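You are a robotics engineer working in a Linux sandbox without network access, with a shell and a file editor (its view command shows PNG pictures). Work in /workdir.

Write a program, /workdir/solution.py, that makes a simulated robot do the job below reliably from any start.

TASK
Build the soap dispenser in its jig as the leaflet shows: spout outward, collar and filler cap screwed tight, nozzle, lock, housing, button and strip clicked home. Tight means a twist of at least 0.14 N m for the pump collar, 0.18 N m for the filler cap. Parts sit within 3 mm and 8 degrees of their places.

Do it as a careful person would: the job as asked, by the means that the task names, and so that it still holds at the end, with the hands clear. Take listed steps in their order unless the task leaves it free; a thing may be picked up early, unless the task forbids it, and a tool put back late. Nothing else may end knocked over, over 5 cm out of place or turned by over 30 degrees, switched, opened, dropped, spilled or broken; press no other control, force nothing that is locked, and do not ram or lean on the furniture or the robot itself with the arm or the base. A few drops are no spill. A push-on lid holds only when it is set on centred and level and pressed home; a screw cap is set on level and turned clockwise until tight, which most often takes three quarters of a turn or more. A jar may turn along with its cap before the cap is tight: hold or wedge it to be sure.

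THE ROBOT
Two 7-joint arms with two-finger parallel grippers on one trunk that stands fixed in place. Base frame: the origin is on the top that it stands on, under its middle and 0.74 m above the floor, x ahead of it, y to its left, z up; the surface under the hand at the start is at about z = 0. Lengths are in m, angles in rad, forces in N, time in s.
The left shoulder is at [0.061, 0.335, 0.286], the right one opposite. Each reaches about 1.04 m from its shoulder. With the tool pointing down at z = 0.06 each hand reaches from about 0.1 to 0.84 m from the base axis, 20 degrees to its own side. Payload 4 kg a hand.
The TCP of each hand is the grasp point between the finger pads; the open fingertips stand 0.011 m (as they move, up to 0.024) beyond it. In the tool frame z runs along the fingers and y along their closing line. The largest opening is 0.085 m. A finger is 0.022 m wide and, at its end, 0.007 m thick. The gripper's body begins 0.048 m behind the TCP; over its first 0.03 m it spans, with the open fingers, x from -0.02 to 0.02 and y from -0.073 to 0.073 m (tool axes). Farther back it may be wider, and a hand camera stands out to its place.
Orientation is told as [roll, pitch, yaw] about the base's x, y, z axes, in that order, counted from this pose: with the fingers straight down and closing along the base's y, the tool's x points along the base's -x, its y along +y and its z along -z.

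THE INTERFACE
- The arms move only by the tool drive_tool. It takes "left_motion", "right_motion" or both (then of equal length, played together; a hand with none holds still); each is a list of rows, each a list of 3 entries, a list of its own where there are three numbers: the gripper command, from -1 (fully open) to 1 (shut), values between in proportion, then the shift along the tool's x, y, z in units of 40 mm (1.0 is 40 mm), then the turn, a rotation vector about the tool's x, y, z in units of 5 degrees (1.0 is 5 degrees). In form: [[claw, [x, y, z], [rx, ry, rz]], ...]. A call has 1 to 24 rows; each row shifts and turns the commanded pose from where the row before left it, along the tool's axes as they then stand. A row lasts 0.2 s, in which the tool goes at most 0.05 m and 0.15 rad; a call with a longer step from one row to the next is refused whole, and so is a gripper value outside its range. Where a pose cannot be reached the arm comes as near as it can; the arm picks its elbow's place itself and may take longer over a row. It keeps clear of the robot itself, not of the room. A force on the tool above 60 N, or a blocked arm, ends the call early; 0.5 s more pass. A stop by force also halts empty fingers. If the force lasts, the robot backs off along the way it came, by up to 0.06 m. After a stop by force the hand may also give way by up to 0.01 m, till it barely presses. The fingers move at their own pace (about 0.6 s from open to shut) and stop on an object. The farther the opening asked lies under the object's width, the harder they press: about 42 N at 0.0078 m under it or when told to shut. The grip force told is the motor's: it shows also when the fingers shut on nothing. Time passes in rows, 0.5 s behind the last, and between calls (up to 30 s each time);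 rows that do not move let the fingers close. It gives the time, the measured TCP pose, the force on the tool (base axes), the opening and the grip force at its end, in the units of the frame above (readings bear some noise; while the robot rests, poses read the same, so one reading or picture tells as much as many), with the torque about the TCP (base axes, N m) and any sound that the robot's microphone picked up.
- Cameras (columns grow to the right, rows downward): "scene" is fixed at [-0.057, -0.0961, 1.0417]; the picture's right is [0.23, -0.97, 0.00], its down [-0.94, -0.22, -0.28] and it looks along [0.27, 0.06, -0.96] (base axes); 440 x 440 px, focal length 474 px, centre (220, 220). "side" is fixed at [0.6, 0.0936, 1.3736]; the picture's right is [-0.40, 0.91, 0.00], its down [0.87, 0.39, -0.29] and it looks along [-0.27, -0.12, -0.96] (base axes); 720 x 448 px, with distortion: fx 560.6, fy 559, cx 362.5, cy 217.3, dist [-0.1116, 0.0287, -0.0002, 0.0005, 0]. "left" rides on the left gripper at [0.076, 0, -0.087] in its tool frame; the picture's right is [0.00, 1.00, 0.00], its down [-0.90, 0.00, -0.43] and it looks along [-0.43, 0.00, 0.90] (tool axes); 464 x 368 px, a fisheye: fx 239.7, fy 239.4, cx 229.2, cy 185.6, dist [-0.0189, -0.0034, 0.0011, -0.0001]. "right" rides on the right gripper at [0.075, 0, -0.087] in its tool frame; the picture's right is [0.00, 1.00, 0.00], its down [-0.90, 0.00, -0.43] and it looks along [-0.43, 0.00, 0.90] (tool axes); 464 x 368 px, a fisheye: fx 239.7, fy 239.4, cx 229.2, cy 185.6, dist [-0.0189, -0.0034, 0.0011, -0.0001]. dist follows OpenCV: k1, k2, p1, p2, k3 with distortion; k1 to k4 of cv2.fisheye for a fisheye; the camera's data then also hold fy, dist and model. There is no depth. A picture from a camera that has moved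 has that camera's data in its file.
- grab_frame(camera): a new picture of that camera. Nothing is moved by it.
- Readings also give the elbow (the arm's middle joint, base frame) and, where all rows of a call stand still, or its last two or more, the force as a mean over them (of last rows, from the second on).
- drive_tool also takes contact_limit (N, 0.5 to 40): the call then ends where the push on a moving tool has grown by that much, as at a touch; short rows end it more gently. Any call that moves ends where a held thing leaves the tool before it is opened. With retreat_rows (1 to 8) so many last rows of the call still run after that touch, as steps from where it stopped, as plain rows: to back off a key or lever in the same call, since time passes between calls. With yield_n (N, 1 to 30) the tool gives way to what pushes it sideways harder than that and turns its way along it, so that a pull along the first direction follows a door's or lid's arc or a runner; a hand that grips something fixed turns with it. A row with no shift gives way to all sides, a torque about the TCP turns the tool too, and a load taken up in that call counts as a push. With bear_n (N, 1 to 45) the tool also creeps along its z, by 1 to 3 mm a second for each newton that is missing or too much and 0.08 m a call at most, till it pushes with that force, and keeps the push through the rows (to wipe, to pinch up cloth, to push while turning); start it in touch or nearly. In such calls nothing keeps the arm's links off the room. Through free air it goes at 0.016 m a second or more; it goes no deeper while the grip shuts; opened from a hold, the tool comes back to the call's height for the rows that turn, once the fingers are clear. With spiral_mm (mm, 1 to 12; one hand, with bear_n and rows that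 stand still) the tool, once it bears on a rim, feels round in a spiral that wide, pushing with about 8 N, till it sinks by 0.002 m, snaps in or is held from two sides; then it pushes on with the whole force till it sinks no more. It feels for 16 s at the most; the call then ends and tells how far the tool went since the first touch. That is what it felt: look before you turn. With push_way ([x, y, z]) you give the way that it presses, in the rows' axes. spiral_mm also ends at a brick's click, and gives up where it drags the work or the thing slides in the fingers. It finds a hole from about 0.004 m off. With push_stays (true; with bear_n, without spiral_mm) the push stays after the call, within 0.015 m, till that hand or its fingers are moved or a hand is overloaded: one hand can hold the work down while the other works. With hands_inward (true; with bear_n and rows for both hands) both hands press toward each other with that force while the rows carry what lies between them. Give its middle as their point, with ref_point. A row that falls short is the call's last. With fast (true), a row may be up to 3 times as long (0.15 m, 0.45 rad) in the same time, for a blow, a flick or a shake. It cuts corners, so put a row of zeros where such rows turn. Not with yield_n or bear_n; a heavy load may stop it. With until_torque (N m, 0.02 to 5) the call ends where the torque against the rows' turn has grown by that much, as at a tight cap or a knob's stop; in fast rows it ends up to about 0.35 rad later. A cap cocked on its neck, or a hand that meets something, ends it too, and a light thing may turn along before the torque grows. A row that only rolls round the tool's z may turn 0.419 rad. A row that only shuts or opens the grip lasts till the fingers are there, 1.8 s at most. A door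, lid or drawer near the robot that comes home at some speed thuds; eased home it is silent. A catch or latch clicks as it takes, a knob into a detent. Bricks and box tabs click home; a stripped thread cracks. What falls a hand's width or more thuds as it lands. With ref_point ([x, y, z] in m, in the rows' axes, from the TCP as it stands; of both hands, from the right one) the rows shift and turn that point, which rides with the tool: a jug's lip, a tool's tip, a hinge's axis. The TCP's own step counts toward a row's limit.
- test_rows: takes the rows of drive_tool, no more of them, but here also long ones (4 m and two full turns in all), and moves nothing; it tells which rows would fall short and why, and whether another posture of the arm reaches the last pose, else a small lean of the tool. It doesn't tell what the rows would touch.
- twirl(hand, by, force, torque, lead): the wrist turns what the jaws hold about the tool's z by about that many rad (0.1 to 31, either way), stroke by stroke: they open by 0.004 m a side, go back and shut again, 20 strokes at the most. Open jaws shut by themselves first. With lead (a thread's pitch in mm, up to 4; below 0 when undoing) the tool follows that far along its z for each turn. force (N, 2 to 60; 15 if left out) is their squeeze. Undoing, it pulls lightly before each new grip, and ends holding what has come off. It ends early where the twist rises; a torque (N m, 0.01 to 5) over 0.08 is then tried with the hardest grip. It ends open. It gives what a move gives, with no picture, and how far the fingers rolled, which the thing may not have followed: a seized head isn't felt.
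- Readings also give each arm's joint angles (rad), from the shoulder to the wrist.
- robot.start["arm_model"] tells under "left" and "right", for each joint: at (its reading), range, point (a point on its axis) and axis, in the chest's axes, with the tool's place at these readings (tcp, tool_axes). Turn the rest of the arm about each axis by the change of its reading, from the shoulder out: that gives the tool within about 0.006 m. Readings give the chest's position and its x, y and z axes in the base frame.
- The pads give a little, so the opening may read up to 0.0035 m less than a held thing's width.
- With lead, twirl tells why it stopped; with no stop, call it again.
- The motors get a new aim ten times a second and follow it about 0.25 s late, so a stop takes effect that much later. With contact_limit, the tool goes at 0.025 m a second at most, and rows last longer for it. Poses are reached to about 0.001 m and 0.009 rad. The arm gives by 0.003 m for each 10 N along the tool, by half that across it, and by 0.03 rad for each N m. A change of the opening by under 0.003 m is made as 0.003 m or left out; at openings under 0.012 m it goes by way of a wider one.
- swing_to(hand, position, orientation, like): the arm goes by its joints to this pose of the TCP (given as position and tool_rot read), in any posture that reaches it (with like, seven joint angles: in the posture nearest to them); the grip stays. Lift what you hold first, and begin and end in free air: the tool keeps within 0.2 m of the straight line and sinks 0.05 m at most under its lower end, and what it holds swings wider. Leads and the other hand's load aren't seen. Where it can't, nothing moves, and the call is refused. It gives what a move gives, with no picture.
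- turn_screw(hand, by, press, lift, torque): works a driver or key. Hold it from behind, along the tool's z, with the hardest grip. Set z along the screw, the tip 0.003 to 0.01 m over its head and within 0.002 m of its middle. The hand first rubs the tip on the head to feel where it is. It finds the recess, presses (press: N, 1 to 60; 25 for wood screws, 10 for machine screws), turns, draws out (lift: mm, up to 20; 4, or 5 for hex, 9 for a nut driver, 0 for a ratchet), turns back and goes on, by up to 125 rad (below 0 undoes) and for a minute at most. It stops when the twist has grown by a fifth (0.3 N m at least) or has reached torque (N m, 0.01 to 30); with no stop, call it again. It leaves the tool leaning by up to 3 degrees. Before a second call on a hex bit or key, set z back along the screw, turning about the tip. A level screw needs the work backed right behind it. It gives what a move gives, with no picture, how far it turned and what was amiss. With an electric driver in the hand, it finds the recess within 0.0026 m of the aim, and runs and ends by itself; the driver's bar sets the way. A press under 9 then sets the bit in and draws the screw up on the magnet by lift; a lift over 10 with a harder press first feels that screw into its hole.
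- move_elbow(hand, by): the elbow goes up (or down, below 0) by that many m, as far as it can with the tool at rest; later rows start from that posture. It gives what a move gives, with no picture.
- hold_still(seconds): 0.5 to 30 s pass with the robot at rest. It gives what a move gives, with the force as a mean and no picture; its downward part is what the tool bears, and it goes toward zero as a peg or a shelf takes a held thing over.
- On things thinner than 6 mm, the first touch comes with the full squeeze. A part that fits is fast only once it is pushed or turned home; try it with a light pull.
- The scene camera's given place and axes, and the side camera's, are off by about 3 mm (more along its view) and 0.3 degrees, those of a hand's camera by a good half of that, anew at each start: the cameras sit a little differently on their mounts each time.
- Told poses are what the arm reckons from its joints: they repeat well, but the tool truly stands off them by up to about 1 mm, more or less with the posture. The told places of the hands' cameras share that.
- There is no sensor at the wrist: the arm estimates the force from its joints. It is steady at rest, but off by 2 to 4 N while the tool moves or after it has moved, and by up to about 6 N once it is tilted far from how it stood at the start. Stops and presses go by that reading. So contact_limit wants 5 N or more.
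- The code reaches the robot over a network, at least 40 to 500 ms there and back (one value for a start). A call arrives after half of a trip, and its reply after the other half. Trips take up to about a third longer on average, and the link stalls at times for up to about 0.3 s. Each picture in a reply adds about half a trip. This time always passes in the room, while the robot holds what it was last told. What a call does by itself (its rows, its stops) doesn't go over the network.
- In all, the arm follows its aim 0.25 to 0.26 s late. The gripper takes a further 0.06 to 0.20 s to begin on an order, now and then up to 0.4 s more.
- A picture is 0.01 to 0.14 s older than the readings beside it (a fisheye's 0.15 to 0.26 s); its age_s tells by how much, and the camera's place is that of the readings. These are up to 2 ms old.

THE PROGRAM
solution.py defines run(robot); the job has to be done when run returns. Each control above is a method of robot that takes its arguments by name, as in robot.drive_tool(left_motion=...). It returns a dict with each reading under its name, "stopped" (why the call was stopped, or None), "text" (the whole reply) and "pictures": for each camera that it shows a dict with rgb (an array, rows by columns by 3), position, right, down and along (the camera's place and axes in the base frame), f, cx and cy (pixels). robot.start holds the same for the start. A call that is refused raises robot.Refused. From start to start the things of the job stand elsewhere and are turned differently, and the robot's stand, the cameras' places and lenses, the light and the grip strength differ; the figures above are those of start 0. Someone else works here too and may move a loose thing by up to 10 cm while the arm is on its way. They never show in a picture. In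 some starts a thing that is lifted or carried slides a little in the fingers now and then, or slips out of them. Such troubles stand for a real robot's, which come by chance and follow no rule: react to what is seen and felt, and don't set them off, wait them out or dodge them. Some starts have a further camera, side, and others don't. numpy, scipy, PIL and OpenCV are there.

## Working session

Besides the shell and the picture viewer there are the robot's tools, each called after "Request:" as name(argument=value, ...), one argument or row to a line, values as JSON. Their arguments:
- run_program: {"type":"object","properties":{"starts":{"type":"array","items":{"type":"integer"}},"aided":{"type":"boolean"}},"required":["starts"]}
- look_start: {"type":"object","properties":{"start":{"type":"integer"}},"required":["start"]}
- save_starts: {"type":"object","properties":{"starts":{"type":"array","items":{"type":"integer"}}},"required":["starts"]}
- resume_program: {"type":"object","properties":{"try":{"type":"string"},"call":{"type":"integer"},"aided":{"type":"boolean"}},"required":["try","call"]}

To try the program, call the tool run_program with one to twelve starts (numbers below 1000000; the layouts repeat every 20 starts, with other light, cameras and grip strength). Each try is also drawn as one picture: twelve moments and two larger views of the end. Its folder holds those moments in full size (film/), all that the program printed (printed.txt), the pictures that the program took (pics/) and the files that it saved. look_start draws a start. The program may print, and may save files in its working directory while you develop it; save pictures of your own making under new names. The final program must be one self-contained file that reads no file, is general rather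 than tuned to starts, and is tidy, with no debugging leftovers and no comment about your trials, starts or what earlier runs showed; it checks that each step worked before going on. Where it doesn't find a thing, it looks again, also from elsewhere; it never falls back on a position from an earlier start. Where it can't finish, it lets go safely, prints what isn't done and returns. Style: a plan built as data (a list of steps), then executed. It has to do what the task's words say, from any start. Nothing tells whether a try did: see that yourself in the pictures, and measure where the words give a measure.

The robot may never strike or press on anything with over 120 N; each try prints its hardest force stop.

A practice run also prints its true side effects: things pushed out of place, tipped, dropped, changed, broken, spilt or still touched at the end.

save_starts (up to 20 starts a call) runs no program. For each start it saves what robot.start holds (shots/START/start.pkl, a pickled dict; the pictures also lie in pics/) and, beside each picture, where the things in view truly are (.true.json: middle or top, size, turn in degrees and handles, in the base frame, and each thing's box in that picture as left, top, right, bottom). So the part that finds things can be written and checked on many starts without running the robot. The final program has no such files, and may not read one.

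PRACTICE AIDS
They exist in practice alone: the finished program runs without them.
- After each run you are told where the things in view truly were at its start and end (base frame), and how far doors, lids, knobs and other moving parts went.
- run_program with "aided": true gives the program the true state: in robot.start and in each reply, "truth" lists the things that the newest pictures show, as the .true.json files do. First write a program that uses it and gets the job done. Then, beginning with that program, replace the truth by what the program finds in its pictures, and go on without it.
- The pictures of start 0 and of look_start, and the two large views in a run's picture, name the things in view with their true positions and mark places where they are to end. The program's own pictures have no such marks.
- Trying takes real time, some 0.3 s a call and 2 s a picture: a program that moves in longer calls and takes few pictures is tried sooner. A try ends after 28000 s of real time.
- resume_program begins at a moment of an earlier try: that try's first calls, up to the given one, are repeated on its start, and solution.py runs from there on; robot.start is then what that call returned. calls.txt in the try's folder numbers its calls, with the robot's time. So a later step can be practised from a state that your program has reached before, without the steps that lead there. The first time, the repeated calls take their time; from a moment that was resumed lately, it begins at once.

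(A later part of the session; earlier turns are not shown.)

View /workdir/runs/036_start706/film.png

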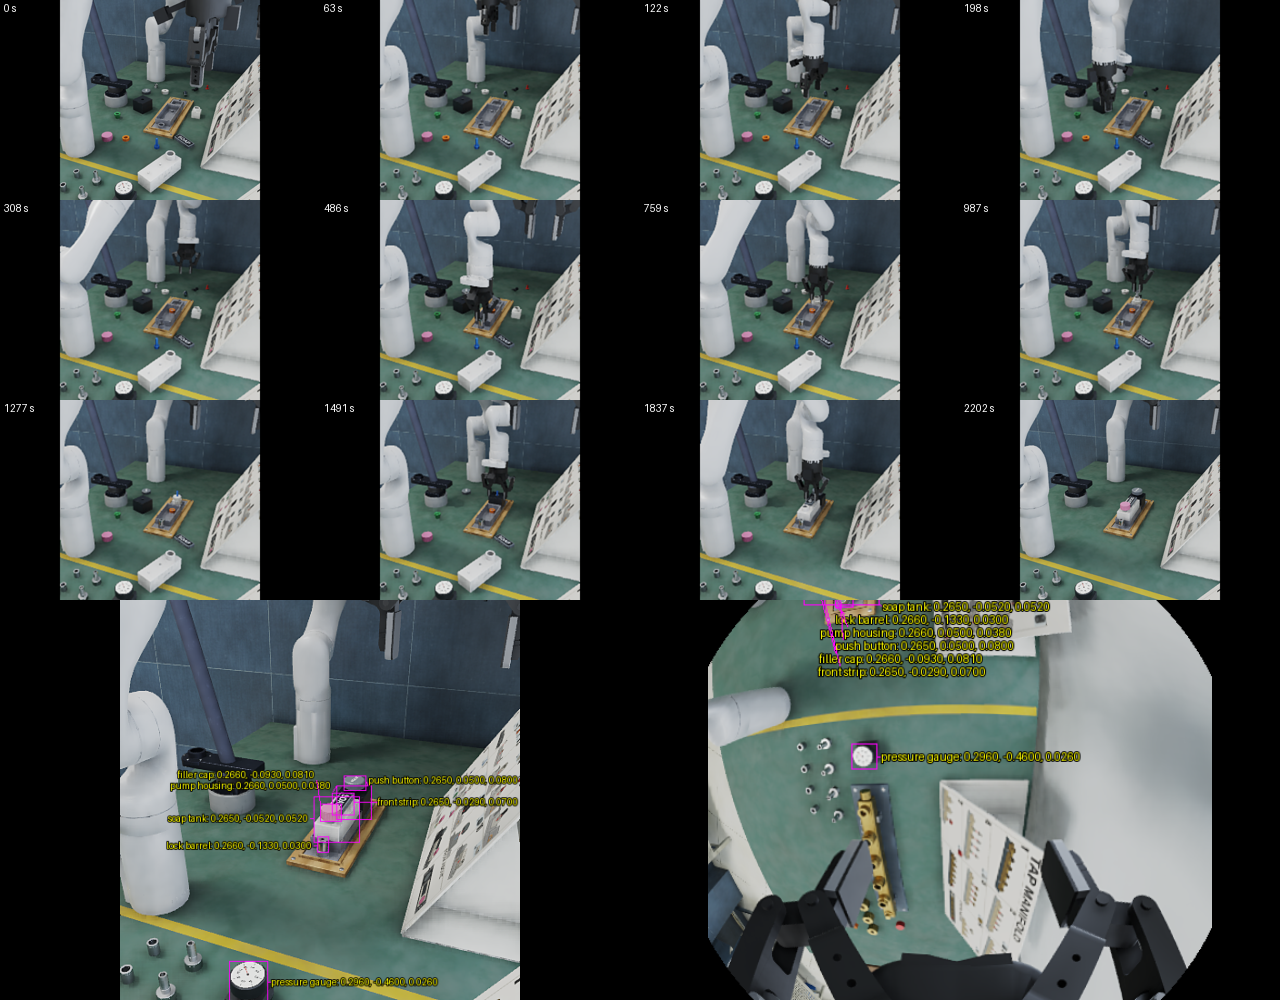

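View /workdir/runs/036_start703/film.png

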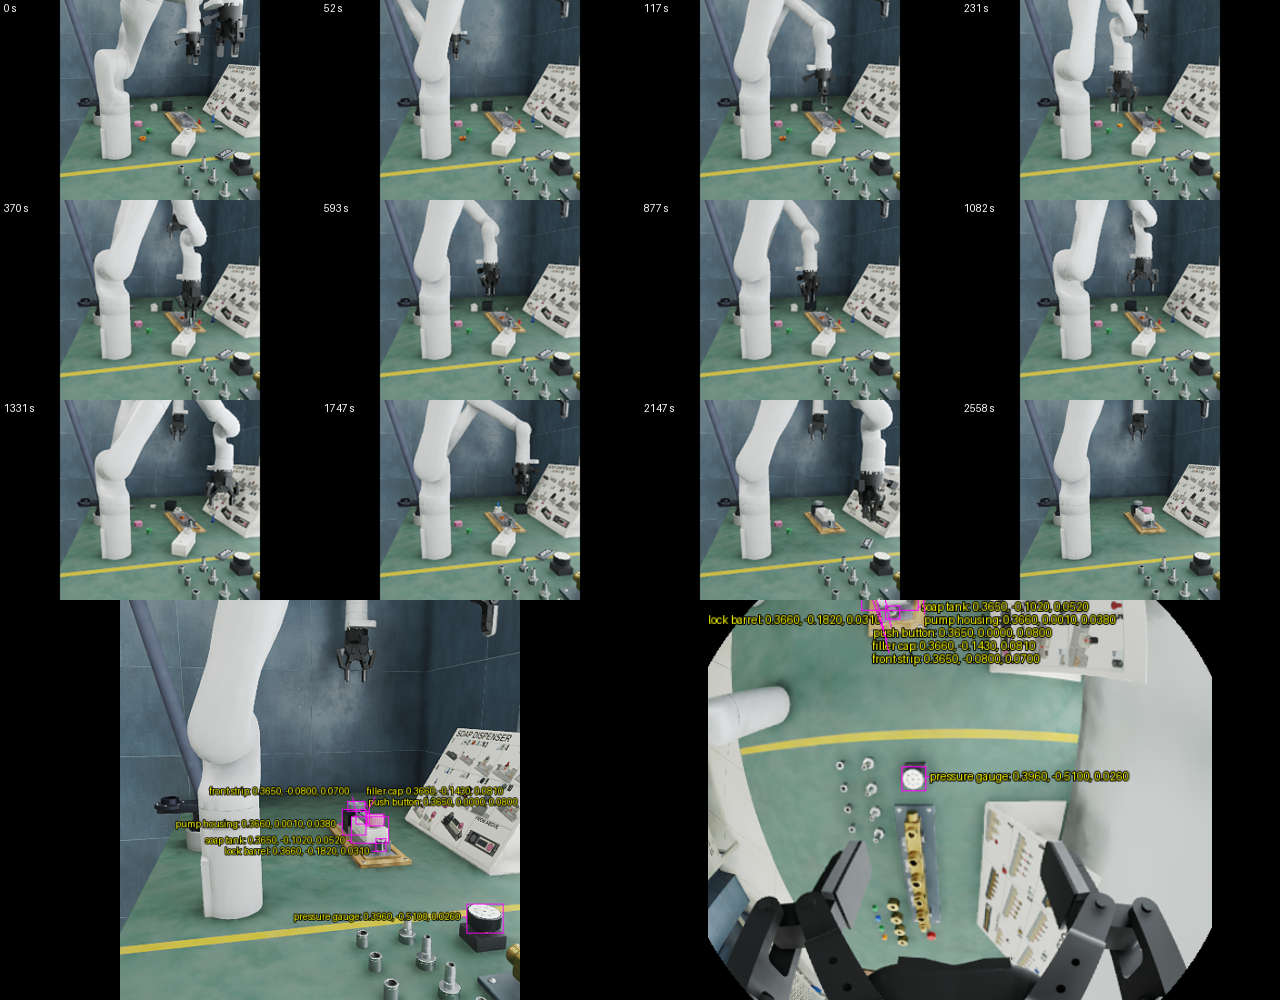

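```bash
cd /workdir; cmp solution.py runs/036_start719/solution.py && cmp solution.py dev/final_d.py && echo same; grep -nE "truth|open\(|pickle|[^.]log\(|debug|TODO|start [0-9]" solution.py; head -22 solution.py; grep -n "#" solution.py
```

```text
same
"""Builds the soap dispenser in its jig, in the order of the leaflet."""
from contextlib import suppress
from dataclasses import dataclass
from functools import cached_property, lru_cache
from itertools import chain, islice, product

import cv2
import numpy as np
from scipy.optimize import linear_sum_assignment
from scipy.spatial import ConvexHull
from scipy.spatial.transform import Rotation

MM = 0.001
DEG = np.pi / 180
UP = np.array([0.0, 0.0, 1.0])
DOWN_FRAME = np.diag([-1.0, 1.0, -1.0])


class Trouble(Exception):
    """A step did not work out."""


27:# ---------------------------------------------------------------- geometry
122:# ---------------------------------------------------------------- the arms and the room
280:# ---------------------------------------------------------------- driving
406:# ---------------------------------------------------------------- shapes
568:# ---------------------------------------------------------------- cameras and edge fitting
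784:# ---------------------------------------------------------------- the workplace and the kit, in mm
905:# ---------------------------------------------------------------- what is known of the workplace
969:# ---------------------------------------------------------------- finding the jig and the leaflet
1058:# ---------------------------------------------------------------- telling the loose parts by outline and colour
1243:# ---------------------------------------------------------------- a part that may lie any way up
1358:# ---------------------------------------------------------------- getting about
1572:# ---------------------------------------------------------------- choosing grips
1824:# ---------------------------------------------------------------- looking
2075:# ---------------------------------------------------------------- fitting the parts
2342:# ---------------------------------------------------------------- the job
```

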